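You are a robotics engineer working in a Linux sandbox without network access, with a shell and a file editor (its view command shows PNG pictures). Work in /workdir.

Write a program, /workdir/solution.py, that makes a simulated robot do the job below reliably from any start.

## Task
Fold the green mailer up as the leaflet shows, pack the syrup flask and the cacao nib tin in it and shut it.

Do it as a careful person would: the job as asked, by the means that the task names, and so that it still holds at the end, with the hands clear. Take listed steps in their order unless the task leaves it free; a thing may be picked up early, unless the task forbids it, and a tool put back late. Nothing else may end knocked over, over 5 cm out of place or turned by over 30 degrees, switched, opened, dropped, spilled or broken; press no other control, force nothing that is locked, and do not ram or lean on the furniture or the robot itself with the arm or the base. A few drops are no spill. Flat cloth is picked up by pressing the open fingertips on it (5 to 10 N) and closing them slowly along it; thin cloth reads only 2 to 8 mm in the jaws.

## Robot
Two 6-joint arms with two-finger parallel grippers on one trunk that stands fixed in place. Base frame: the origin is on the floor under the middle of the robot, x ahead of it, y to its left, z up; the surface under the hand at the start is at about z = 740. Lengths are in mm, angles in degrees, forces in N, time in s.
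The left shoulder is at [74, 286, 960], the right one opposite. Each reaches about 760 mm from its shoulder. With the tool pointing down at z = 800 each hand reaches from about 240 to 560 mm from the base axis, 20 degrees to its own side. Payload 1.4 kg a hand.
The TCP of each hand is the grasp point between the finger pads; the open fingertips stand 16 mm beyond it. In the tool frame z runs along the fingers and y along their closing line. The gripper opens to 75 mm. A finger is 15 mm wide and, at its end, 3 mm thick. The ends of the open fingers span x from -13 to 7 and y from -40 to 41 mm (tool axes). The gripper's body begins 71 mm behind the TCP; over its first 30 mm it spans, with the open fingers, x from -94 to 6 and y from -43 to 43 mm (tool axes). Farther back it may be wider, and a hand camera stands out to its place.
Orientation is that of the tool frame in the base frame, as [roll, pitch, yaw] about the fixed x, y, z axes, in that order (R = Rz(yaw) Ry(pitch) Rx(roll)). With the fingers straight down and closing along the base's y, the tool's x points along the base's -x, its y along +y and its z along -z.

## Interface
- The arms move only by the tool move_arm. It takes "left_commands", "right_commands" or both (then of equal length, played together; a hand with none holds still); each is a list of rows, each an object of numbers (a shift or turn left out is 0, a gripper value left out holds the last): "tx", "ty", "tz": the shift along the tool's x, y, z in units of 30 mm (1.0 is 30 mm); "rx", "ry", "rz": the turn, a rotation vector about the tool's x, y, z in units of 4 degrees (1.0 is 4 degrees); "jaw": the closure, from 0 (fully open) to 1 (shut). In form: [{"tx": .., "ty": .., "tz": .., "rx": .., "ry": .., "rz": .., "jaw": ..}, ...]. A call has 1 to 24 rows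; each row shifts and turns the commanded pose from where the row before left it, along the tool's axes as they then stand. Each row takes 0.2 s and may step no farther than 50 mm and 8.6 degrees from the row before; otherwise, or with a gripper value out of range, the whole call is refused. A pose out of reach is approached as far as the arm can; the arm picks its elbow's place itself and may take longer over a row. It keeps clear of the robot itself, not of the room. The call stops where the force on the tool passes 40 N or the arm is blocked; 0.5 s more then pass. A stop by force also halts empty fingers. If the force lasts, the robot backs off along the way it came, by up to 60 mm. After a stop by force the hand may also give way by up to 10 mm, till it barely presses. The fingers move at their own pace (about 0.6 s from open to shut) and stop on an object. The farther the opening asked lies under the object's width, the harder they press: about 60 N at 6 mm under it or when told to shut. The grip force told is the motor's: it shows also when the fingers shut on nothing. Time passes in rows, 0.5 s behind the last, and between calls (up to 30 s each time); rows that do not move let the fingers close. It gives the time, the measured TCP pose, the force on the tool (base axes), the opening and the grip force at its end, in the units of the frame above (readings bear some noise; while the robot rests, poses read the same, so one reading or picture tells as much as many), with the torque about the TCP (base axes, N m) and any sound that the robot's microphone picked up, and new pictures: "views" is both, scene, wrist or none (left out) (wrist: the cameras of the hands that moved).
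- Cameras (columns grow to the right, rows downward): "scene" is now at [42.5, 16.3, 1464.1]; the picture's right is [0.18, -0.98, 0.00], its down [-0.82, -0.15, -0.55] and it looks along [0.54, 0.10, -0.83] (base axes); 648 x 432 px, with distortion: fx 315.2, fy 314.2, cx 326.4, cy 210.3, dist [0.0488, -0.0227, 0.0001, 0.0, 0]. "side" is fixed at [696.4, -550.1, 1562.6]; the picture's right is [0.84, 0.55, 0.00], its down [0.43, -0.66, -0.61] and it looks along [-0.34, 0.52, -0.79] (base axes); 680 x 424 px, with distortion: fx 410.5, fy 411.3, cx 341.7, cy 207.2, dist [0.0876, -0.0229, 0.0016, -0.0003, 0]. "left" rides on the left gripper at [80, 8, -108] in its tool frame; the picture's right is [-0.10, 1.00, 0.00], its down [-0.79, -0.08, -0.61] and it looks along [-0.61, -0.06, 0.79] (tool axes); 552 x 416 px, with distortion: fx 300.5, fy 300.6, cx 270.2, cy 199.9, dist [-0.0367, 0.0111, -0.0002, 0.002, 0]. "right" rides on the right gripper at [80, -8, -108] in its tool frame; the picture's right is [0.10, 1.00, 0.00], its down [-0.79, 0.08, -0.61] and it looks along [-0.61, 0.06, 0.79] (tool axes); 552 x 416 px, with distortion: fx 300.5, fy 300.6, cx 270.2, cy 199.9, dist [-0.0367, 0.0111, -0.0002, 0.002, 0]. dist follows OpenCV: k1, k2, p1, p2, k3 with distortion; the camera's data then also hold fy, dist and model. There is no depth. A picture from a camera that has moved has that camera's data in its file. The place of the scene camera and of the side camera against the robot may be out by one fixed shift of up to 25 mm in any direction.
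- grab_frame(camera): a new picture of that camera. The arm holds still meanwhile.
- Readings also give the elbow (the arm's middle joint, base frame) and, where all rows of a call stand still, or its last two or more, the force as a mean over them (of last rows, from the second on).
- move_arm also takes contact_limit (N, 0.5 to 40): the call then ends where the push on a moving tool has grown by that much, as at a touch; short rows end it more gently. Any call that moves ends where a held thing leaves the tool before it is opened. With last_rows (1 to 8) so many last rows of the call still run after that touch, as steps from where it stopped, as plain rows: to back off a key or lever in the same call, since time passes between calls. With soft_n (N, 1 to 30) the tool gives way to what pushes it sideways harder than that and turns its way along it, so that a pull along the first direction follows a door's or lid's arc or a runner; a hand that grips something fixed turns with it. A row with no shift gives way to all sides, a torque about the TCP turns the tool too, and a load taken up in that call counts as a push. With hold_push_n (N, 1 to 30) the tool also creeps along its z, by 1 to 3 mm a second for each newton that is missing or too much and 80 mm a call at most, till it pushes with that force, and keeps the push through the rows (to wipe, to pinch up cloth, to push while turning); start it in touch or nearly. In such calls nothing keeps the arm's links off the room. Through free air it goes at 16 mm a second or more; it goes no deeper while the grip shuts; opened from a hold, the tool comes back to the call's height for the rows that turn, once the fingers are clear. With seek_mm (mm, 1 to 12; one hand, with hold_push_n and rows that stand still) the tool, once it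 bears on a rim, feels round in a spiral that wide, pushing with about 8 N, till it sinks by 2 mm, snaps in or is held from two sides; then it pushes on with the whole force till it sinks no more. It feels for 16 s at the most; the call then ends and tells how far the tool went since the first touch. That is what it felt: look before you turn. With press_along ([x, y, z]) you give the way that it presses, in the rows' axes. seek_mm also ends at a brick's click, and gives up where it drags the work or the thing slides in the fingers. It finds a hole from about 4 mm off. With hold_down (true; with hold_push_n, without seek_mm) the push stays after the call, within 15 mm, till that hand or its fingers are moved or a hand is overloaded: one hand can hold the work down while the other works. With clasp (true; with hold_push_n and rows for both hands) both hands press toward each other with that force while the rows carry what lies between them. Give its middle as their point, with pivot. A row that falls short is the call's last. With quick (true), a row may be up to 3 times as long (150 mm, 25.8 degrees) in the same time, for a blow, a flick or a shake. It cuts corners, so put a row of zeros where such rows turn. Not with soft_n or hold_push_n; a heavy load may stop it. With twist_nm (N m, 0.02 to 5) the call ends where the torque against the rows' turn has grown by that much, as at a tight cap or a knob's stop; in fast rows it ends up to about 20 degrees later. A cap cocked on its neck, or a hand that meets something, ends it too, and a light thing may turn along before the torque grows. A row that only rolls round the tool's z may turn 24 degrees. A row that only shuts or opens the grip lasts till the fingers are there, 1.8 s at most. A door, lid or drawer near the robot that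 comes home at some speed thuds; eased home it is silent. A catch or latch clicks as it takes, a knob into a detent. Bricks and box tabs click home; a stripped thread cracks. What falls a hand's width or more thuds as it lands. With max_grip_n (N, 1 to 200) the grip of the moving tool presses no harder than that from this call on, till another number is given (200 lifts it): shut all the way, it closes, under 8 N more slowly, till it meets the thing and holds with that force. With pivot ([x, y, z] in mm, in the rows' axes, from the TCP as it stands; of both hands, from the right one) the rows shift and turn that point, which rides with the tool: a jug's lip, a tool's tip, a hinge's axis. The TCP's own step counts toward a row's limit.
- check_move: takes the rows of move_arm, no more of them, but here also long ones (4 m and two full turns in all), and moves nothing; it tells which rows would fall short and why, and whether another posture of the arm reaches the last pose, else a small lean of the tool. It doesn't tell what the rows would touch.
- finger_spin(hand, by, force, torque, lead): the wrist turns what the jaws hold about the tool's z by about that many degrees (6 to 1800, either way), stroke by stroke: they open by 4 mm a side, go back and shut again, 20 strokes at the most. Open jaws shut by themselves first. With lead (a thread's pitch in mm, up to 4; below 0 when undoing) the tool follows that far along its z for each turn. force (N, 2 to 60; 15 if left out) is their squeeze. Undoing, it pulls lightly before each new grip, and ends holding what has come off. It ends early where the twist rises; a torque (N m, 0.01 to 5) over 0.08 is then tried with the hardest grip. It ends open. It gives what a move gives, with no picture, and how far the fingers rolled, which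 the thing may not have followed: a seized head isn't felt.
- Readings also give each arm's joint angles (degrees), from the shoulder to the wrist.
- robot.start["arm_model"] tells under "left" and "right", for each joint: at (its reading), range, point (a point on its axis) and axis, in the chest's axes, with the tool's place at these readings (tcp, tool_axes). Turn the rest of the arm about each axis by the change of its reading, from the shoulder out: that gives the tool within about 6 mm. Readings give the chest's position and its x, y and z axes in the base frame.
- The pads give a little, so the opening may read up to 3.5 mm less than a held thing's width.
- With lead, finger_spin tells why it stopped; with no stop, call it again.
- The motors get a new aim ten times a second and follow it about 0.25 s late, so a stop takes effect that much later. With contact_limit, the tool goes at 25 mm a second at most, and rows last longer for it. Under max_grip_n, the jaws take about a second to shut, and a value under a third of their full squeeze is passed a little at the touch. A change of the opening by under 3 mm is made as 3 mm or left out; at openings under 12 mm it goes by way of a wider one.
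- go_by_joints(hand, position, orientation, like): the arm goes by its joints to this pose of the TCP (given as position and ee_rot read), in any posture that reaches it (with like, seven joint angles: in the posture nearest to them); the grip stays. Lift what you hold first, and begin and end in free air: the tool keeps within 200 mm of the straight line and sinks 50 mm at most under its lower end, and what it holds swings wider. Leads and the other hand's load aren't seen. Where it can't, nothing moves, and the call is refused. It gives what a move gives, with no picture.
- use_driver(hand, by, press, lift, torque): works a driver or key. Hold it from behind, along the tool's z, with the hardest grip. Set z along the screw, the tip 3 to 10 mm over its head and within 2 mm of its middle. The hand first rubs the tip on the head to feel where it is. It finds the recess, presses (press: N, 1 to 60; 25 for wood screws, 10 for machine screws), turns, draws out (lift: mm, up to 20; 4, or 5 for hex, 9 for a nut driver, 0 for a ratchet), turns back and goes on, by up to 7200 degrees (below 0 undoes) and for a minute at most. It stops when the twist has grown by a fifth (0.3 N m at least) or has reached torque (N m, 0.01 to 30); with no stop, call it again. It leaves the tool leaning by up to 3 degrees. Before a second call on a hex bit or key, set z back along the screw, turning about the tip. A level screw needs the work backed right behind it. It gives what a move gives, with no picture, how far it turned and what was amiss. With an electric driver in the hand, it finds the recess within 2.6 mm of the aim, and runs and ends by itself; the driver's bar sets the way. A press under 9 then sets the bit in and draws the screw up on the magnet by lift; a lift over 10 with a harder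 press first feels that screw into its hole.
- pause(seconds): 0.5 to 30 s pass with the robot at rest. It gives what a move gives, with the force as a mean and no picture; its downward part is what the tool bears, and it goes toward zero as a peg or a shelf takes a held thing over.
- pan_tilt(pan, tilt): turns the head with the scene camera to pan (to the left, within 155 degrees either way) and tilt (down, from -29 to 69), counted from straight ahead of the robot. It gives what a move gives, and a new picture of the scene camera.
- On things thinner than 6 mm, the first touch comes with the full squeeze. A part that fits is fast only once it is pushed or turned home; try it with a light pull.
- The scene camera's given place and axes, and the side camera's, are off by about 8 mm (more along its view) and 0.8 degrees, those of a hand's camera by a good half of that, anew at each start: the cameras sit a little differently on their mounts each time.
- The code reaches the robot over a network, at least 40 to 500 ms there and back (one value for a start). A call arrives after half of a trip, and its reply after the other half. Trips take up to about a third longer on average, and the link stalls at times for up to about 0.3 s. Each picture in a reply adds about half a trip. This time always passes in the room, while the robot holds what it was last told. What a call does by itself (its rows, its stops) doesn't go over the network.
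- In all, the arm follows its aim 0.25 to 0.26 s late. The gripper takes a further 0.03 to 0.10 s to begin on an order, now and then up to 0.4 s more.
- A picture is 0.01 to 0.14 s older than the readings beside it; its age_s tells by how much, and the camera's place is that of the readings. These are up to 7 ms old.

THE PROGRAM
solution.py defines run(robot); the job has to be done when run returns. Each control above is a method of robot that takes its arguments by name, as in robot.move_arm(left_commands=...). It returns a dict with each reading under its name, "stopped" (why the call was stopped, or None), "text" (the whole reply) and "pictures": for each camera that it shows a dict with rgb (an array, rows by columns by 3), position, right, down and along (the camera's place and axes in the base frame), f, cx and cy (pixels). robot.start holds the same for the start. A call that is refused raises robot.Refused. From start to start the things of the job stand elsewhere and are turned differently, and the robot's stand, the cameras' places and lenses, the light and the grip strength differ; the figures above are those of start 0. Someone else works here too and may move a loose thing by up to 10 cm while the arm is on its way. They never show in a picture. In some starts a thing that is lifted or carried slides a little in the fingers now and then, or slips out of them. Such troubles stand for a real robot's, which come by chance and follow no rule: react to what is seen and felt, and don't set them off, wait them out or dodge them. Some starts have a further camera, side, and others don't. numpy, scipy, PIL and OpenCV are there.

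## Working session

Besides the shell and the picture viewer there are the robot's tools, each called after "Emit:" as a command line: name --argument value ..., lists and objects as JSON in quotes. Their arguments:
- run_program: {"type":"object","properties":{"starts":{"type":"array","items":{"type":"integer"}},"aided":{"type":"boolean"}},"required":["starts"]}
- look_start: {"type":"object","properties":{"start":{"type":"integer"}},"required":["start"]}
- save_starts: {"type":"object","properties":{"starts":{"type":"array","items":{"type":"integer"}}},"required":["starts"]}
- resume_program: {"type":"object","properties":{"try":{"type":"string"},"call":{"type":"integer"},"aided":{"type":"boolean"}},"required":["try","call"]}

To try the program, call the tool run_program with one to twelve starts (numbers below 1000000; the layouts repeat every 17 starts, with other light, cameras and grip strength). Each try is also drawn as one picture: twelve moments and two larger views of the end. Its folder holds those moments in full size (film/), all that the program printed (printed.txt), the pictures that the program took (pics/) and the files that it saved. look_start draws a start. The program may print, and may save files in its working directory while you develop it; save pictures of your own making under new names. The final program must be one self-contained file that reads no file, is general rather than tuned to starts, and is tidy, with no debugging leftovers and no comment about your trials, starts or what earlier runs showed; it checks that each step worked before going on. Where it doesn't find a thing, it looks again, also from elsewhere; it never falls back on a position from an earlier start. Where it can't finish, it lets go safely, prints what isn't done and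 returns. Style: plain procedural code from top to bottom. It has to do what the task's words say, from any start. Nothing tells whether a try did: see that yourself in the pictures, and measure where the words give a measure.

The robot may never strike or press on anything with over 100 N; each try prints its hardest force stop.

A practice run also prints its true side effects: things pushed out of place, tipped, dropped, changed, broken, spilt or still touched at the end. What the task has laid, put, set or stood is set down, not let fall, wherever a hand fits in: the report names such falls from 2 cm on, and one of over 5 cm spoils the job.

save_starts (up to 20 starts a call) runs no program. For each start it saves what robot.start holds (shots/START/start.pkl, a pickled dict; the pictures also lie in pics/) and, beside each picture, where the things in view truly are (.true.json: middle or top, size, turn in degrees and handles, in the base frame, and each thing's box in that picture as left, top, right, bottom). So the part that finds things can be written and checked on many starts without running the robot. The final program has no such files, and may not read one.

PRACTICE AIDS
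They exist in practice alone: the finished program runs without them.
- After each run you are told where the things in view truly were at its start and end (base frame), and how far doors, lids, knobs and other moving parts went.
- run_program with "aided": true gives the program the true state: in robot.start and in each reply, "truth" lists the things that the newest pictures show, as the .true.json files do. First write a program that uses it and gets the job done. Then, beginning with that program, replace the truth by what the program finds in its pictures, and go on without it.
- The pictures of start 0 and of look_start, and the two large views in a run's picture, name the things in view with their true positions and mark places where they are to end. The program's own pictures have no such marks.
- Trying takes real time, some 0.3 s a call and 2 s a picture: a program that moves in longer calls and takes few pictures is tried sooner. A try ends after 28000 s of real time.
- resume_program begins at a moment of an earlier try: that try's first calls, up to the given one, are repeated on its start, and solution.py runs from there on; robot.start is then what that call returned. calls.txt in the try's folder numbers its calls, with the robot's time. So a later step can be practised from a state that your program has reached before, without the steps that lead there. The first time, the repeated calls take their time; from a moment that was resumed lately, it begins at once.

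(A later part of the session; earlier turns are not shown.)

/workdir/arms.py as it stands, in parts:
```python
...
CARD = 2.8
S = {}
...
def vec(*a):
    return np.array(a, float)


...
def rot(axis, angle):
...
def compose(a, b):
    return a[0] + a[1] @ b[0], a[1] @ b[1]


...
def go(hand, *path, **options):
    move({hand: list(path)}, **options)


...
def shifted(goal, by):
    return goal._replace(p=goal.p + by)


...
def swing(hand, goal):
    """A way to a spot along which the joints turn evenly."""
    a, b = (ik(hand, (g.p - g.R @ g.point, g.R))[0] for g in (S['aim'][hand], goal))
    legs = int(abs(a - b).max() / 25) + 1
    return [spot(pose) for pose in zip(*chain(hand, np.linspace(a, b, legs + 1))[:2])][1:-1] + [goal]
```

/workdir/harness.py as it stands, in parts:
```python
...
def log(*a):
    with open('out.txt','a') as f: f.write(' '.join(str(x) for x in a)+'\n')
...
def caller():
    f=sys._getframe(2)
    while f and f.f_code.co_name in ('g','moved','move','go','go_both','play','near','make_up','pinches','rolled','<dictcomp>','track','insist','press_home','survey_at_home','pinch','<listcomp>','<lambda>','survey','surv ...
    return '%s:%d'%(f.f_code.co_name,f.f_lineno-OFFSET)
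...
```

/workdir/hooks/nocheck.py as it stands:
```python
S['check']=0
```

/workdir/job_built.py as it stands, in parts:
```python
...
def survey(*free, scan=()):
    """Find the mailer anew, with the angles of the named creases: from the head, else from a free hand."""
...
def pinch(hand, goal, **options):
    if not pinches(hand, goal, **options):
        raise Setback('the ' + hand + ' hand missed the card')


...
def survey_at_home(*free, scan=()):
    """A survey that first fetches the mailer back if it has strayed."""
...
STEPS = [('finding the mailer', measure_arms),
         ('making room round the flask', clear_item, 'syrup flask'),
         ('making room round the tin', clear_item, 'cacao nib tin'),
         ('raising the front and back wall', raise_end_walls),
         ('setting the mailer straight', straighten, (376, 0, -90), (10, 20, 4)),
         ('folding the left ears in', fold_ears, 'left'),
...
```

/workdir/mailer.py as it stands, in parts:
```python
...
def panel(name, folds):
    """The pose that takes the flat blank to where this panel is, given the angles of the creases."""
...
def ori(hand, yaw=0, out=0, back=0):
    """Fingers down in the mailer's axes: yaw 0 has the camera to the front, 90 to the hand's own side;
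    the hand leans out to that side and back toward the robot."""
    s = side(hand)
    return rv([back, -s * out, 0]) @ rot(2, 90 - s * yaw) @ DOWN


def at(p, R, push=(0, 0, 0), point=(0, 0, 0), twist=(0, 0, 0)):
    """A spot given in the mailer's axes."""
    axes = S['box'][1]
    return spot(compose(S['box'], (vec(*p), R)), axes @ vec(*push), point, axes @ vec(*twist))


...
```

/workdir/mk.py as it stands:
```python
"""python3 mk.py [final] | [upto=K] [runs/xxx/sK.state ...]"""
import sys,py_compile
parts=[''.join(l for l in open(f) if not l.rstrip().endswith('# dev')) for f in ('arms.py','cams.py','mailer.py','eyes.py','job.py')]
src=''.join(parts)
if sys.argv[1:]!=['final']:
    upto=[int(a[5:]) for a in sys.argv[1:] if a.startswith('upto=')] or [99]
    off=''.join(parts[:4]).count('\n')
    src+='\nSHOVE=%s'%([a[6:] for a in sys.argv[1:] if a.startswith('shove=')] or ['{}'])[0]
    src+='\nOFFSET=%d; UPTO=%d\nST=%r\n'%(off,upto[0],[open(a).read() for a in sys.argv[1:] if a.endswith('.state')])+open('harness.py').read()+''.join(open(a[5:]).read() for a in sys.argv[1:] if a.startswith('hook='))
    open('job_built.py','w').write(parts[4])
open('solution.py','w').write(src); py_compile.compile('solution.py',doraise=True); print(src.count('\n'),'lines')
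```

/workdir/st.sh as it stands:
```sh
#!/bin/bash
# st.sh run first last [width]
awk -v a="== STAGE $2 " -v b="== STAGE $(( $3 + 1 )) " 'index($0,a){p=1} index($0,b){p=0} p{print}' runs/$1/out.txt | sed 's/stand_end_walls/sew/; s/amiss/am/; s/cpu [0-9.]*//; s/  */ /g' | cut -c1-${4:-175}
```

```bash
cd /workdir && cat > hooks/slip13.py <<'E'
play__=play; SL=[0]
def play(spots,jaws,options):
    if caller().startswith('crease_tuck') and 'right' in spots and spots['right'][-1].push[2]<-4 and not SL[0]:
        SL[0]=1; jaws['right'][0]={'jaw':1-10/75}; jaws['right'][4]={'jaw':1.0}; log('rows',len(jaws['right']))
    return play__(spots,jaws,options)
E
python3 mk.py runs/052_start151/s13.state hook=hooks/slip13.py hook=hooks/nocheck.py
```

```text
1817 lines
```

Emit:
resume_program --try "052_start151" --call 324 --aided true

```text
start 151: the program ran to its end; ended at 697 s after 31 calls; force stops 0; side effects: none; picture: runs/056_start151/film.png
truly, at the start (base frame, mm): green mailer middle [365.0, 48.0, 741.0], turned -111.0 degrees; syrup flask middle [509.0, 366.0, 751.0], turned -3.0 degrees; green mailer inside top [369.0, 47.0, 743.0], turned -111.0 degrees; cacao nib tin middle [536.0, -238.0, 750.0], turned 80.0 degrees; green mailer right inner wall middle [293.0, -142.0, 741.0], turned to 0.0 degrees (shut 90.0, open 0.0); green mailer left inner wall middle [437.0, 238.0, 741.0], turned to 0.0 degrees (shut 90.0, open 0.0); green mailer right wall top middle [307.0, -107.0, 741.0], turned to 0.0 degrees (shut 90.0, open 0.0); green mailer left front ear middle [322.0, 187.0, 741.0], turned to -0.0 degrees (shut 90.0, open 0.0); green mailer left wall top middle [424.0, 203.0, 741.0], turned to 0.0 degrees (shut 90.0,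 open 0.0); green mailer right lid wing middle [496.0, -117.0, 741.0], turned to 0.0 degrees (shut 90.0, open 0.0); green mailer right back ear middle [408.0, -91.0, 741.0], turned to 0.0 degrees (shut 90.0, open 0.0); basil capsule middle [497.0, 895.0, 751.0], turned -90.0 degrees
truly, at the end (base frame, mm): green mailer middle [381.0, 4.0, 741.0], turned -85.0 degrees; green mailer right wall top middle [390.0, -86.0, 810.0], turned to 90.7 degrees (shut 90.0, open 0.0); green mailer left wall top middle [373.0, 93.0, 810.0], turned to 91.2 degrees (shut 90.0, open 0.0); green mailer right front ear middle [358.0, -89.0, 775.0], turned to 89.5 degrees (shut 90.0, open 0.0); green mailer right outer wall middle [390.0, -89.0, 776.0], turned to 89.6 degrees (shut 90.0, open 0.0); green mailer left outer wall middle [373.0, 97.0, 776.0], turned to 89.6 degrees (shut 90.0, open 0.0); green mailer right inner wall middle [389.0, -82.0, 776.0], turned to 88.7 degrees (shut 90.0, open 0.0); green mailer right lid wing middle [390.0, -78.0, 783.0], turned to 89.2 degrees (shut 90.0, open 0.0); green mailer left inner wall middle [374.0, 90.0, 776.0], turned to 88.2 degrees (shut 90.0, open 0.0); green mailer left lid wing middle [376.0, 84.0, 783.0], turned to 92.2 degrees (shut 90.0, open 0.0); green mailer lid middle [382.0, 4.0, 808.0], turned to 91.3 degrees (shut 90.0, open 0.0); green mailer front wall middle [325.0, -1.0, 776.0], turned to 89.3 degrees (shut 90.0, open 0.0); green mailer tuck flap middle [328.0, -1.0, 775.0], turned to 88.3 degrees (shut 90.0, open 0.0); green mailer back wall middle [437.0, 9.0, 776.0], turned to 91.1 degrees (shut 90.0, open 0.0)
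truly, parts that move: green mailer right inner wall turns from 90 (shut) to 0 (open) degrees: 0 at the start, 0 to 88.7 on the way, 88.7 at the end; green mailer left inner wall turns from 90 (shut) to 0 (open) degrees: 0 at the start, 0 to 88.2 on the way, 88.2 at the end; green mailer right wall top turns from 90 (shut) to 0 (open) degrees: 0 at the start, 0 to 90.7 on the way, 90.7 at the end; green mailer left front ear turns from 90 (shut) to 0 (open) degrees: -0 at the start, -0 to 89.5 on the way, 89.5 at the end; green mailer left wall top turns from 90 (shut) to 0 (open) degrees: 0 at the start, 0 to 91.2 on the way, 91.2 at the end; green mailer right lid wing turns from 90 (shut) to 0 (open) degrees: 0 at the start, 0 to 92.7 on the way, 89.2 at the end; green mailer right back ear turns from 90 (shut) to 0 (open) degrees: 0 at the start, 0 to 0 on the way, 0 at the end; green mailer left lid wing turns from 90 (shut) to 0 (open) degrees: 92.4 at the start, 92.2 to 92.4 on the way, 92.2 at the end
The mailer is folded, packed and shut.
```

```bash
cd /workdir; ./st.sh 056_start151 13 14 200 | sed -E 's/(syrup|cacao)=\([^)]*\) ?//g' | grep -v "withdraw:" | head -70
```

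```text
== STAGE 13 crease_tuck call 324 t 641.6 real 13
325 SURVEY crease_tuck:825 (394 -2 -87) true (400 6 741 -86 0) am 0.00 | 
326 t646 crease_tuck:827 r(69 61 269) lag(-2 -5 0) F(0 2 1) o50 | 
327 t647 crease_tuck:828 r(39 62 219) lag(1 -6 -5) F(3 -4 -2) o50 | 
328 t649 crease_tuck:829 r(40 62 221) lag(0 -5 -6) F(1 -1 0) o2 | tuck=2
rows 7
329 t651 crease_tuck:830 r(45 99 182) lag(-5 8 11) F(-2 2 6) o2 | box=(419 5 751 -85 9) tuck=45
330 t653 crease_tuck:835 r(42 130 174) lag(-2 -6 -6) F(0 1 6) o2 | box=(422 6 761 -85 20) tuck=86
331 t654 crease_tuck:836 r(41 146 166) lag(-1 -9 -21) F(1 1 6) o2 | box=(426 6 769 -85 30) lid=5 Rwin=87 tuck=109
332 t657 crease_tuck:837 r(48 24 182) lag(-8 4 16) F(-2 2 0) o2 | box=(392 4 742 -85 0) tuck=49
333 t658 let_go:816 r(45 26 190) lag(-5 2 8) F(0 -1 0) o40 | box=(390 5 741 -85 0) lid=1 tuck=51
334 t660 let_go:818 r(191 -10 225) lag(1 0 -3) F(-1 0 1) o40 | 
335 SURVEY crease_tuck:840 (380 -3 -86) true (390 5 741 -85 0) am 0.00 tuck 56/51 | 
== RESULT 13 crease_tuck True | box=(390 5 741 -85 0) Lfe=90 Llin=88 Rlin=89 Ltop=91 Rtop=91 Lwal=90 Lbe=90 front=90 back=91 Lwin=92 lid=1 Rwal=90 Rfe=9
== STAGE 14 shut_lid call 335 t 659.9 real 116
336 SURVEY shut_lid:889 (380 -3 -86) true (390 5 741 -85 0) am 0.03 tuck 55/51 | 
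337 t665 tuck_in:856 r(-3 18 220) lag(0 -1 4) F(0 0 1) o68 | 
338 t668 tuck_in:858 r(-2 5 177) lag(-1 -6 0) F(1 1 4) o68 | lid=14 tuck=86
339 t669 tuck_in:860 r(-1 6 164) lag(-2 0 -5) F(1 2 6) o68 | lid=16 tuck=107
340 t670 tuck_in:861 r(-1 5 162) lag(-2 1 -7) F(2 -1 6) o68 | tuck=109
341 t671 tuck_in:863 r(-2 5 159) lag(-1 1 -1) F(-1 3 2) o46 | lid=13 tuck=118
342 t672 tuck_in:866 r(-3 -13 144) lag(0 1 1) F(0 0 2) o46 | lid=24
343 t673 tuck_in:866 r(-2 -28 129) lag(-1 3 2) F(-1 3 2) o46 | lid=35 tuck=116
344 t675 tuck_in:866 r(-3 -38 111) lag(0 4 2) F(0 4 2) o46 | box=(388 5 741 -85 0) lid=46 tuck=119
345 t677 tuck_in:866 r(-3 -43 94) lag(0 5 3) F(1 1 3) o45 | lid=56
346 t678 tuck_in:866 r(-3 -45 78) lag(0 5 3) F(0 1 4) o45 | lid=67 Rwin=89
347 t680 tuck_in:875 r(1 -13 85) lag(-5 9 10) F(-1 0 2) o52 | box=(387 5 741 -85 0) lid=79 tuck=99
348 t681 tuck_in:876 r(2 -12 81) lag(-5 5 9) F(1 -1 2) o66 | lid=82 tuck=97
349 t683 shut_lid:893 r(-2 -19 71) lag(-1 -3 -2) F(0 3 13) o66 | box=(381 4 741 -85 0) lid=91 tuck=88
350 t685 shut_lid:896 r(-2 -28 146) lag(-1 6 4) F(1 -2 -2) o66 | 
351 t688 park:21 r(329 -112 191) lag(2 1 4) F(0 0 -1) o66 | 
352 SURVEY shut_lid:898 (373 -3 -86) true (381 4 741 -85 0) am 0.02 tuck 90/88 | 
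353 t692 lid_from_side:799 l(-192 9 130) lag(2 1 0) F(-1 1 0) o75 | 
355 t697 park:21 l(-348 -63 193) lag(0 3 2) F(1 -2 -1) o75 | 
355 SIDE 92 true 91 88 place (370 -7 -87) am 0.03
== RESULT 14 shut_lid True | box=(381 4 741 -85 0) Lfe=90 Llin=88 Rlin=89 Ltop=91 Rtop=91 Lwal=90 Lbe=90 front=89 back=91 Lwin=92 lid=91 Rwal=90 Rfe=90 
== END t 697.1 real 285
```

```bash
cd /workdir && cat > hooks/lid13.py <<'E'
ct_=crease_tuck; CT=[0]
def crease_tuck():
    if CT[0]: return ct_()
    CT[0]=1
    def on_tuck(tilt, angle, out=0, back=0, down=0, moment=0, lid=0):
        folds, tip_back = {'back': 90, 'lid': lid + tilt / 10, 'tuck': angle}, rot(0, -tilt)
        grip = vec(40 + out / 2, 269.3 + out, CARD / 2), rot(0, -90) @ ori('right', 90, 28, out / 5)
        pose = compose((vec(0, 58, 0) - tip_back @ [0, 58, 0], tip_back), compose(panel('tuck', folds), grip))
        return at(*pose, (0, back, -down), twist=(moment, 0, 0))
    survey_at_home()
    go('right', *swing('right', on_tuck(0, 0, 55)), gap=50); go('right', on_tuck(0, 0), step=20); pinch('right', on_tuck(0, 0))
    go('right', on_tuck(12, 20, 0, .2, 5, 90), on_tuck(25, 60, 0, -.6, 4.5, 200), on_tuck(35, 88, 0, -.6, 4.5, 290), step=15)
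    go('right', on_tuck(47, 90, 0, -1, 9, 290, 33), step=15)
    go('right', on_tuck(25, 60, 0, -1, 3, 150, 22), on_tuck(0, 38, 0, 0, 2, 0, 16), step=15)
    go('right', on_tuck(0, 38, lid=16), gap=40, rest=1)
    away = on_tuck(0, 38, 45, lid=16); go('right', away, shifted(away, 130 * S['box'][1][:, 0]))
    S['folds'].update(tuck=58, lid=0)
    return survey(scan=['tuck'])['tuck'] > 480
STEPS[13]=(STEPS[13][0],crease_tuck)
E
python3 mk.py runs/052_start151/s13.state hook=hooks/lid13.py
```

```text
1830 lines
```

Emit:
resume_program --try "052_start151" --call 324 --aided true

```text
start 151: the program ran to its end; ended at 815 s after 94 calls; force stops 0; side effects: none; picture: runs/057_start151/film.png
truly, at the start (base frame, mm): green mailer middle [365.0, 48.0, 741.0], turned -111.0 degrees; syrup flask middle [509.0, 366.0, 751.0], turned -3.0 degrees; green mailer inside top [369.0, 47.0, 743.0], turned -111.0 degrees; cacao nib tin middle [536.0, -238.0, 750.0], turned 80.0 degrees; green mailer right inner wall middle [293.0, -142.0, 741.0], turned to 0.0 degrees (shut 90.0, open 0.0); green mailer left inner wall middle [437.0, 238.0, 741.0], turned to 0.0 degrees (shut 90.0, open 0.0); green mailer right wall top middle [307.0, -107.0, 741.0], turned to 0.0 degrees (shut 90.0, open 0.0); green mailer left front ear middle [322.0, 187.0, 741.0], turned to -0.0 degrees (shut 90.0, open 0.0); green mailer left wall top middle [424.0, 203.0, 741.0], turned to 0.0 degrees (shut 90.0, open 0.0); green mailer right lid wing middle [496.0, -117.0, 741.0], turned to 0.0 degrees (shut 90.0, open 0.0); green mailer right back ear middle [408.0, -91.0, 741.0], turned to 0.0 degrees (shut 90.0, open 0.0); basil capsule middle [497.0, 895.0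, 751.0], turned -90.0 degrees
truly, at the end (base frame, mm): green mailer middle [395.0, -93.0, 741.0], turned -84.0 degrees; syrup flask middle [420.0, -92.0, 754.0], turned -84.0 degrees; green mailer inside top [399.0, -93.0, 743.0], turned -84.0 degrees; cacao nib tin middle [419.0, -86.0, 775.0], turned 97.0 degrees; green mailer right lid wing middle [399.0, -174.0, 820.0], turned to 92.0 degrees (shut 90.0, open 0.0); green mailer right wall top middle [404.0, -183.0, 810.0], turned to 90.4 degrees (shut 90.0, open 0.0); green mailer tuck flap middle [329.0, -100.0, 871.0], turned to 37.7 degrees (shut 90.0, open 0.0); green mailer right outer wall middle [404.0, -186.0, 776.0], turned to 89.6 degrees (shut 90.0, open 0.0); green mailer lid middle [405.0, -92.0, 842.0], turned to 54.5 degrees (shut 90.0, open 0.0); green mailer front wall middle [339.0, -99.0, 776.0], turned to 90.8 degrees (shut 90.0, open 0.0); green mailer back wall middle [450.0, -88.0, 776.0], turned to 91.1 degrees (shut 90.0, open 0.0); green mailer left lid wing middle [382.0, -13.0, 820.0], turned to 91.6 degrees (shut 90.0, open 0.0); green mailer left wall top middle [386.0, -4.0, 810.0], turned to 90.9 degrees (shut 90.0, open 0.0); green mailer left outer wall middle [385.0, 0.0, 776.0], turned to 89.6 degrees (shut 90.0, open 0.0)
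truly, parts that move: green mailer right inner wall turns from 90 (shut) to 0 (open) degrees: 0 at the start, 0 to 89 on the way, 89 at the end; green mailer left inner wall turns from 90 (shut) to 0 (open) degrees: 0 at the start, 0 to 88.5 on the way, 88.5 at the end; green mailer right wall top turns from 90 (shut) to 0 (open) degrees: 0 at the start, 0 to 90.7 on the way, 90.4 at the end; green mailer left front ear turns from 90 (shut) to 0 (open) degrees: -0 at the start, -0 to 90 on the way, 89.5 at the end; green mailer left wall top turns from 90 (shut) to 0 (open) degrees: 0 at the start, 0 to 91.2 on the way, 90.9 at the end; green mailer right lid wing turns from 90 (shut) to 0 (open) degrees: 0 at the start, 0 to 92.7 on the way, 92 at the end; green mailer right back ear turns from 90 (shut) to 0 (open) degrees: 0 at the start, 0 to 0 on the way, 0 at the end; green mailer left lid wing turns from 90 (shut) to 0 (open) degrees: 92.4 at the start, 91.6 to 92.4 on the way, 91.6 at the end
Not done: shutting the lid. the left hand missed the card
```

```bash
cd /workdir; ./st.sh 057_start151 13 14 170 | sed -E 's/(syrup|cacao)=\([^)]*\) ?//g' | grep -v "withdraw:" | head -70
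```

```text
== STAGE 13 crease_tuck call 324 t 641.6 real 11
325 SURVEY crease_tuck:1096 (394 -2 -87) true (400 6 741 -86 0) am 0.00 | 
326 t646 crease_tuck:1097 r(69 61 268) lag(-1 -4 2) F(2 -3 -2) o50 | 
327 t647 crease_tuck:1097 r(40 62 217) lag(0 -5 -3) F(2 -1 0) o50 | 
328 t649 crease_tuck:1097 r(40 61 219) lag(0 -4 -5) F(1 -2 0) o2 | box=(401 5 741 -86 0) tuck=2
329 t652 crease_tuck:1098 r(42 124 166) lag(-2 2 5) F(-2 1 4) o2 | box=(408 6 766 -86 26) lid=4 tuck=78
330 t654 crease_tuck:1099 r(37 99 177) lag(3 -6 -14) F(0 1 11) o2 | box=(407 6 763 -86 22) lid=13 tuck=92
331 t656 crease_tuck:1100 r(45 -4 181) lag(-5 3 15) F(-1 0 -2) o2 | box=(361 2 741 -86 0) lid=5 tuck=46
332 t658 crease_tuck:1101 r(41 0 192) lag(-1 -2 4) F(0 0 0) o40 | box=(360 2 741 -86 0) lid=1
333 t660 crease_tuck:1102 r(191 -39 226) lag(1 1 -3) F(-1 -1 1) o40 | 
334 SURVEY crease_tuck:1104 (351 -4 -87) true (360 2 741 -86 0) am 0.01 tuck 37/46 | 
== RESULT 13 crease_tuck False | box=(360 2 741 -86 0) Lfe=90 Llin=88 Rlin=89 Ltop=91 Rtop=91 Lwal=90 Lbe=90 front=90 bac
335 SURVEY crease_tuck:822 (352 -4 -87) true (360 2 741 -86 0) am 0.04 lid 1/1 tuck 36/46 | 
336 t665 lid_from_side:799 l(-192 10 130) lag(2 0 0) F(0 2 1) o75 | 
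338 t670 park:21 l(-347 -48 195) lag(0 2 0) F(0 -2 0) o75 | 
338 SIDE 4 true 1 46 place (351 -8 -87) am 0.04
== RESULT 13 crease_tuck True | box=(360 2 741 -86 0) Lfe=90 Llin=88 Rlin=89 Ltop=91 Rtop=91 Lwal=90 Lbe=90 front=90 back
== STAGE 14 shut_lid call 338 t 669.5 real 128
339 SURVEY shut_lid:889 (353 -4 -88) true (360 2 741 -86 0) am 0.04 tuck 129/46 | 
340 t674 fetch_mailer:358 l(-30 -81 126) lag(2 -2 -2) F(-1 -1 1) o50 | box=(362 -50 741 -81 0) tuck=49
341 t676 fetch_mailer:359 l(3 -53 73) lag(-31 -30 -40) F(-2 -2 12) o50 | box=(387 -80 741 -84 0) 
342 t678 fetch_mailer:360 l(8 -53 75) lag(-37 -30 -42) F(-2 -1 12) o0 | box=(396 -87 741 -87 0) 
 WITHDRAW the left hand missed the card
344 
355 SURVEY shut_lid:886 (386 -95 -89) true (396 -87 741 -87 0) am 0.14 lid -0/0 tuck 49/48 | 
356 t702 lid_from_side:799 l(-194 7 130) lag(4 3 0) F(-1 1 0) o75 | 
358 t706 park:21 l(-438 -86 192) lag(0 2 3) F(0 0 0) o75 | 
358 SIDE 0 true 0 48 place (384 -98 -87) am 0.03
359 SURVEY shut_lid:889 (386 -95 -88) true (396 -87 741 -87 0) am 0.03 tuck 48/48 | 
360 t711 fetch_mailer:358 l(59 -52 123) lag(3 2 0) F(0 2 0) o50 | box=(398 -113 741 -86 0) 
361 t713 fetch_mailer:359 l(64 -46 41) lag(-2 -3 -8) F(0 -1 2) o50 | box=(398 -112 741 -86 0) 
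362 t714 fetch_mailer:360 l(64 -48 41) lag(-2 -2 -7) F(-1 -2 3) o2 | box=(400 -112 741 -87 0) 
363 t717 fetch_mailer:361 l(-26 -52 41) lag(-9 -4 -7) F(3 1 1) o2 | box=(391 -24 743 -89 1) 
364 t718 fetch_mailer:361 l(-36 -55 41) lag(-8 -6 -7) F(2 1 2) o2 | box=(388 -14 743 -89 1) 
365 t719 fetch_mailer:362 l(-38 -57 40) lag(-6 -3 -6) F(1 0 1) o40 | box=(389 -11 741 -91 0) 
366 t720 fetch_mailer:363 l(-38 -57 125) lag(3 1 -1) F(0 -1 0) o40 | box=(388 -11 741 -91 0) 
367 t724 park:21 l(-341 -88 195) lag(1 0 0) F(-1 0 1) o40 | 
368 SURVEY shut_lid:889 (380 -18 -92) true (388 -11 741 -91 0) am 0.03 tuck 49/48 | 
369 t730 tuck_in:856 r(-5 22 232) lag(2 -4 -4) F(1 0 0) o68 | 
370 t732 tuck_in:858 r(-3 7 175) lag(0 -8 1) F(0 3 2) o68 | lid=24 tuck=52
371 t733 tuck_in:860 r(-4 15 154) lag(1 -9 5) F(0 -1 3) o68 | box=(387 -11 741 -91 0) lid=26 tuck=48
372 t734 tuck_in:863 r(-1 12 147) lag(-2 -7 10) F(-1 2 1) o46 | box=(372 -12 741 -91 0) lid=21
373 t736 tuck_in:866 r(-3 1 136) lag(0 -3 -1) F(0 0 3) o46 | box=(367 -12 741 -91 0) lid=29
374 t737 tuck_in:866 r(-4 -16 122) lag(1 -1 0) F(0 3 4) o46 | lid=46
375 t738 tuck_in:866 r(-4 -29 105) lag(1 4 1) F(-2 3 2) o45 | lid=64
376 t739 tuck_in:866 r(-1 -34 87) lag(-2 9 6) F(0 1 3) o46 | lid=79
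377 t740 tuck_in:866 r(-2 -34 77) lag(-1 11 6) F(-1 1 4) o46 | box=(368 -11 741 -91 0) lid=86 tuck=42
378 t742 tuck_in:875 r(-2 2 89) lag(0 5 4) F(2 1 2) o52 | box=(357 -12 741 -91 0) 
379 t743 tuck_in:876 r(6 -6 77) lag(-8 11 11) F(1 -2 1) o66 | box=(345 -14 741 -91 0) lid=78
380 t746 shut_lid:893 r(-2 -10 74) lag(-1 -12 -5) F(2 2 13) o66 | box=(342 -13 741 -91 0) lid=87
381 t747 shut_lid:896 r(-2 -26 144) lag(-1 4 6) F(1 -1 -1) o66 | box=(340 -10 741 -91 0) lid=52
382 t751 park:21 r(321 -84 194) lag(3 4 1) F(-1 -2 -1) o66 | 
383 SURVEY shut_lid:898 (332 -17 -92) true (340 -10 741 -91 0) am 0.00 tuck 90/41 | 
384 t756 lid_from_side:799 l(-193 9 132) lag(3 1 -2) F(1 -2 0) o75 | 
386 t760 park:21 l(-356 -58 195) lag(2 2 0) F(0 -2 -1) o75 | 
386 SIDE 53 true 52 41 place (329 -20 -93) am 0.03
== RESULT 14 shut_lid False | box=(340 -10 741 -91 0) Lfe=90 Llin=88 Rlin=89 Ltop=91 Rtop=90 Lwal=90 Lbe=90 front=90 bac
387 SURVEY shut_lid:886 (329 -16 -93) true (340 -10 741 -91 0) am 0.05 lid 58/52 tuck 40/41 | 
388 t765 lid_from_side:799 l(-192 9 130) lag(2 1 0) F(-1 2 1) o75 | 
390 t770 park:21 l(-354 -60 194) lag(0 2 1) F(0 -1 -1) o75 | 
390 SIDE 53 true 52 41 place (327 -20 -93) am 0.03
391 SURVEY shut_lid:889 (331 -17 -92) true (340 -10 741 -91 0) am 0.05 tuck 53/41 | 
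392 t775 fetch_mailer:358 l(-24 -103 125) lag(3 0 -2) F(0 0 1) o50 | box=(340 -22 741 -86 0) lid=58
393 t777 fetch_mailer:359 l(10 -76 75) lag(-30 -27 -42) F(-3 -3 14) o50 | box=(364 -51 741 -87 0) front=91 lid=87 tuck=37
394 t778 fetch_mailer:360 l(18 -74 80) lag(-39 -28 -46) F(0 -1 12) o0 | box=(369 -55 741 -87 0) tuck=34
 WITHDRAW the left hand missed the card
396 
402 SURVEY shut_lid:886 (359 -62 -89) true (369 -55 741 -87 0) am 0.03 lid 56/54 tuck 50/38 | 
403 t793 lid_from_side:799 l(-193 7 132) lag(3 3 -2) F(0 0 1) o75 | 
405 t797 park:21 l(-406 -61 196) lag(3 0 -1) F(0 -2 0) o75 | 
```

```bash
cd /workdir && cat dry.py
```

```text
"""python3 dry.py layout [first:last step] [frames]: run the program against a kinematic stand-in and report clearances"""
import sys,os,numpy as np,cv2,pickle,inspect
import model
from model import *
from mont import mont
np.set_printoptions(precision=0,suppress=True,linewidth=200)
lay=int(sys.argv[1]); first,lastk=[int(a) for a in (sys.argv[2] if len(sys.argv)>2 else '0:99').split(':')]
want=[int(a) for a in sys.argv[3].split(',')] if len(sys.argv)>3 and sys.argv[3] else []
FAR=int(os.environ.get("FAR",600)); ALL=os.environ.get('ALL')
G={'__name__':'dry'}; src=''.join(open(f).read() for f in ('arms.py','cams.py','mailer.py','eyes.py','job.py')); st0=pickle.load(open('shots/%d/start.pkl'%lay,'rb'))
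import truth as TR
T={t['name']:t for t in TR.truth(lay)} if isinstance(TR.truth(lay),list) else TR.truth(lay)
W={n:vec(*T[n]['centre'][:2],T[n]['yaw']) for n in ('green mailer','syrup flask','cacao nib tin')}
exec(compile(src,'solution.py','exec'),G); SS=G['S']
pend={}; gaps={h:75 for h in HANDS}; now={}; frames=[]; N=[0]; last=[None]; grip=[2]
rf=G['play']
def play(spots,*a): pend.update(spots); return rf(spots,*a)
G['play']=play
def survey(*a,**k):
    G['set_place'](SS['place'])
    for n in (*a,*k.get('scan',())): SS['folds'].setdefault(n,0)
    if inspect.stack()[1].function=='stand_end_walls': SS['folds'].update(front=SS['folds']['front']+2.5,back=SS['folds']['back']+3.5)
    return SS['folds']
def calibrate(*a): SS['place']=W['green mailer'].copy()
class V:
    green=np.zeros((432,648),np.float32)
G.update(survey=survey,fit_mailer=lambda v,p,f,**k:(p,f,0),calibrate=calibrate,find_blank=lambda:(st0['pictures']['scene'],W['green mailer'].copy()),fit_flat=lambda *a:dict(pose=(np.zeros(3),np.eye(3))),
  fingertips=lambda *a:[],view_of=lambda *a:V,drawn=lambda *a:V.green,scene_view=lambda:V,wrist_view=lambda h:V,find_item=lambda v,n:W[n].copy(),in_mailer=lambda n:n in SS['packed'])
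d0=G['drag']
def drag(ways,pull):
    d0(ways,pull)
    if len(ways)==2:
        a,b=ways['left'][-1],ways['right'][-1]; SS['place']=vec(*(a+b)[:2]/2,np.degrees(np.arctan2((b-a)[1],(b-a)[0])))
    elif not SS['folds']:
        w=list(ways.values())[0]
        for n in G['ITEMS']:
            if norm(W[n][:2]-w[0][:2])<5: W[n][:2]=w[-1][:2]
G['drag']=drag
class Fake:
    start=st0; t=0; Refused=KeyboardInterrupt
    def reply(s):
        r=dict(st0,stopped=None,text='',t=round(s.t,1)); r['heard']='click' if 'seat_wall' in [f.function for f in inspect.stack()] else None
        for h in now:
            p,R=G['commanded'](h,now[h]._replace(push=np.zeros(6))); r[h+'_position']=list(p-16*R[:,2]); r[h+'_ee_rot']=list(Rotation.from_matrix(R).as_euler('xyz',degrees=True)); r[h+'_opening']=gaps[h]
            SS['command_dry']=1
        return r
    def pause(s,**k): s.t+=k['seconds']; return s.reply()
    def __getattr__(s,n): return lambda **k: s.reply()
    def move_arm(s,**k):
        hs=[h for h in HANDS if h+'_commands' in k]; n=len(k[hs[0]+'_commands']); s.t+=.2*n+.8; N[0]+=1
        st=[f for f in inspect.stack() if f.filename=='solution.py' and f.function not in('move','play','go','go_both','near','make_up','pinches','track','insist','press_home','pinch','run','attempt','<listcomp>')]
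        fn=st[0].function; off=len(''.join(open(f).read() for f in ('arms.py','cams.py','mailer.py','eyes.py')).split('\n'))-1
        for h in HANDS: now.setdefault(h,SS['aim'][h])
        for h in hs:
            for r in k[h+'_commands']:
                assert np.hypot(np.hypot(r['tx'],r['ty']),r['tz'])*30<=50 and np.hypot(np.hypot(r['rx'],r['ry']),r['rz'])*4<=8.6,(fn,r)
        w={}; B=SS['box'] if 'box' in SS and fn!='measure_arms' else box_frame(W['green mailer']); A1=SS.get('folds',{})
        state=repr((B,A1)); still=state==last[0]; last[0]=state
        def note(key,v):
            if key not in w or v[0]<w[key][0]: w[key]=v
        items={n[:5]:cuboid(*[(-v/2,v/2) for v in G['ITEMS'][n][:2]],(0,22))@rot(2,W[n][2]).T+[*W[n][:2],740] for n in G['ITEMS'] if n not in SS['packed']}
        for i in sorted(set(range(n-1,-1,-1 if n<8 else -2))):
            for h in hs:
                now[h]=pend[h][i]; r=k[h+'_commands'][i]
                if 'jaw' in r: gaps[h]=max(75*(1-r['jaw']),52 if fn=='pick' else 8 if fn in('wrap','sink_tabs') else 2)
            act={h:arm_parts(h,(now[h].p-now[h].R@now[h].point,now[h].R),gaps[h]) for h in HANDS}
            cp={h:G['commanded'](h,now[h]) for h in HANDS}; com={h:arm_parts(h,cp[h],gaps[h]) for h in HANDS}
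            box=box_parts(A1,B)
            note('hands',clearance(act['left'],act['right'],40)+(i,)); note('cmd',clearance(com['left'],com['right'],30)+(i,))
            for h in hs:
                q,m=ik(h,cp[h]); note('ik',(round(m),h[0],np.int32(q),i))
                note('plate',clearance({k:v for k,v in com[h].items() if k not in('upper',)},{'':PLATE},40)+(h[0],i))
                big={k:v for k,v in act[h].items() if not k.endswith('.0')}
                note('table',min((round(v[:,2].min()-740,1),k,h[0],i) for k,v in big.items()))
                if fn not in('pick','pack'): note('item',clearance(big,items,25)+(h[0],i))
            for h in HANDS:
                big={k:v for k,v in act[h].items() if not k.endswith('.0')}
                if i==n-1 or still: note('box'+h[0],clearance(big,box,15)+(i,))
        note("far",(-round(max(v[:,0].max() for v in box.values()))*(fn.startswith("fold_") or fn.startswith("crease")),)); note('boxitem',clearance(box,items,25)); note('boxplate',clearance(box,{'':PLATE},25))
        lim=dict(hands=25,cmd=15,ik=10,plate=15,table=5,boxl=4,boxr=4,far=-FAR,item=15,boxitem=15,boxplate=20)
        o=['| %s %s'%(k,' '.join(str(x) for x in v)) for k,v in w.items() if v[0]<lim[k]]
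        if o or ALL: print(N[0],'t%.0f'%s.t,fn,st[0].lineno-off,''.join(h[0] for h in hs),n,*o)
        if N[0] in want:
            g=[(act['left'],(200,140,90)),(act['right'],(90,140,220)),(box,(90,190,90)),(items,(60,60,160)),({'':PLATE},(120,120,120))]; L=B[0]+[0,0,70]; zoom=float(os.environ.get('Z',750))
            for e in ((-700,0,330),(-80,-750,200),(-60,0,900)):
                im=render(g[:4] if e[0]<-500 else g,L+e,L,(440,360),zoom); cv2.putText(im,str(N[0]),(4,16),0,.6,(0,0,0)); frames.append(im)
        return s.reply()
at0=G['attempt']; K=[0]
PRE={3:((350,0,-90),{}),4:((368,5,-90),dict(front=71,back=56))}
PRE[5]=PRE[4]
PRE[6]=((368,0,-90),{'front':55,'back':55,'left front ear':80,'left back ear':80})
PRE[7]=((368,0,-90),{**PRE[6][1],'right front ear':80,'right back ear':80})
PRE[8]=((368,0,-90),{**PRE[7][1],'right wall':62,'back':46})
PRE[9]=((368,0,-90),{**PRE[7][1],'front':88,'back':88,**{'right '+k:90 for k in('wall','top','lining','front ear','back ear')}})
PRE[10]=((368,0,-90),{'front':90,'back':90,**{h+' '+k:90 for h in HANDS for k in('wall','top','lining','front ear','back ear')}})
PRE[11]=PRE[12]=PRE[10]
PRE[13]=((385,0,-90),{**PRE[10][1],'left wing':93,'right wing':93})
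PRE[14]=((385,0,-90),{**PRE[13][1],'tuck':60,'lid':0})
def attempt(step,*a):
    k=K[0]; K[0]+=1
    if k<first or k>lastk: return True
    if k==first and k>0:
        G['set_place'](PRE[k][0] if k in PRE else W['green mailer']); SS['folds']=dict(PRE[k][1]) if k in PRE else {}; SS['limit']=float(os.environ.get('LIM',660))
        if os.environ.get('P'): G['set_place'](eval(os.environ['P']))
        if k>2:
            for n,s in zip(G['ITEMS'],(1,-1)): W[n][:2]=400,430*s
        if k>10: SS['packed']=list(G['ITEMS'])[:k-10]
        for h in HANDS: now[h]=SS['aim'][h]=spot((vec(290,340*side(h),935),DOWN)); SS['command'][h]=G['commanded'](h,now[h])
        SS['reply']=SS['robot'].reply()
    r=step(*a); print('==',k,step.__name__,*a,r,'t%.0f'%SS['robot'].t,'calls',N[0],SS['place']); return True
G['attempt']=attempt
G['tip']=lambda h:(now[h].p-now[h].R@now[h].point,now[h].R) if h in now else G['corrected'](h,G['reading'](h))
G['run'](Fake())
if frames: mont(frames,'v/a.png',3)
```

```bash
cd /workdir; ls; wc -l arms.py cams.py mailer.py eyes.py job.py harness.py; cat /tmp/p1.py
```

```text
__pycache__
arms.py
bak
cal.pkl
cam.py
cams.py
crop.py
d1.txt
d2.txt
dp.py
dry.py
drydir
eyes.py
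harness.py
hooks
job.py
job0.py
job_built.py
mailer.py
mk.py
model.py
mont.py
obs.py
old
ot.py
pics
rp.py
runs
sc.py
sew.py
sew2.py
shots
sk.py
sm.sh
smoke.py
solution.py
st.sh
start0
t.py
truth.py
v
vt.py
  334 arms.py
  148 cams.py
   66 mailer.py
  177 eyes.py
  977 job.py
  122 harness.py
 1824 total
import re
def sub(f,a,b,n=1):
    s=open(f).read(); assert s.count(a)>=1,(f,a); assert n==0 or s.count(a)==n,(f,a,s.count(a)); open(f,'w').write(s.replace(a,b))
```

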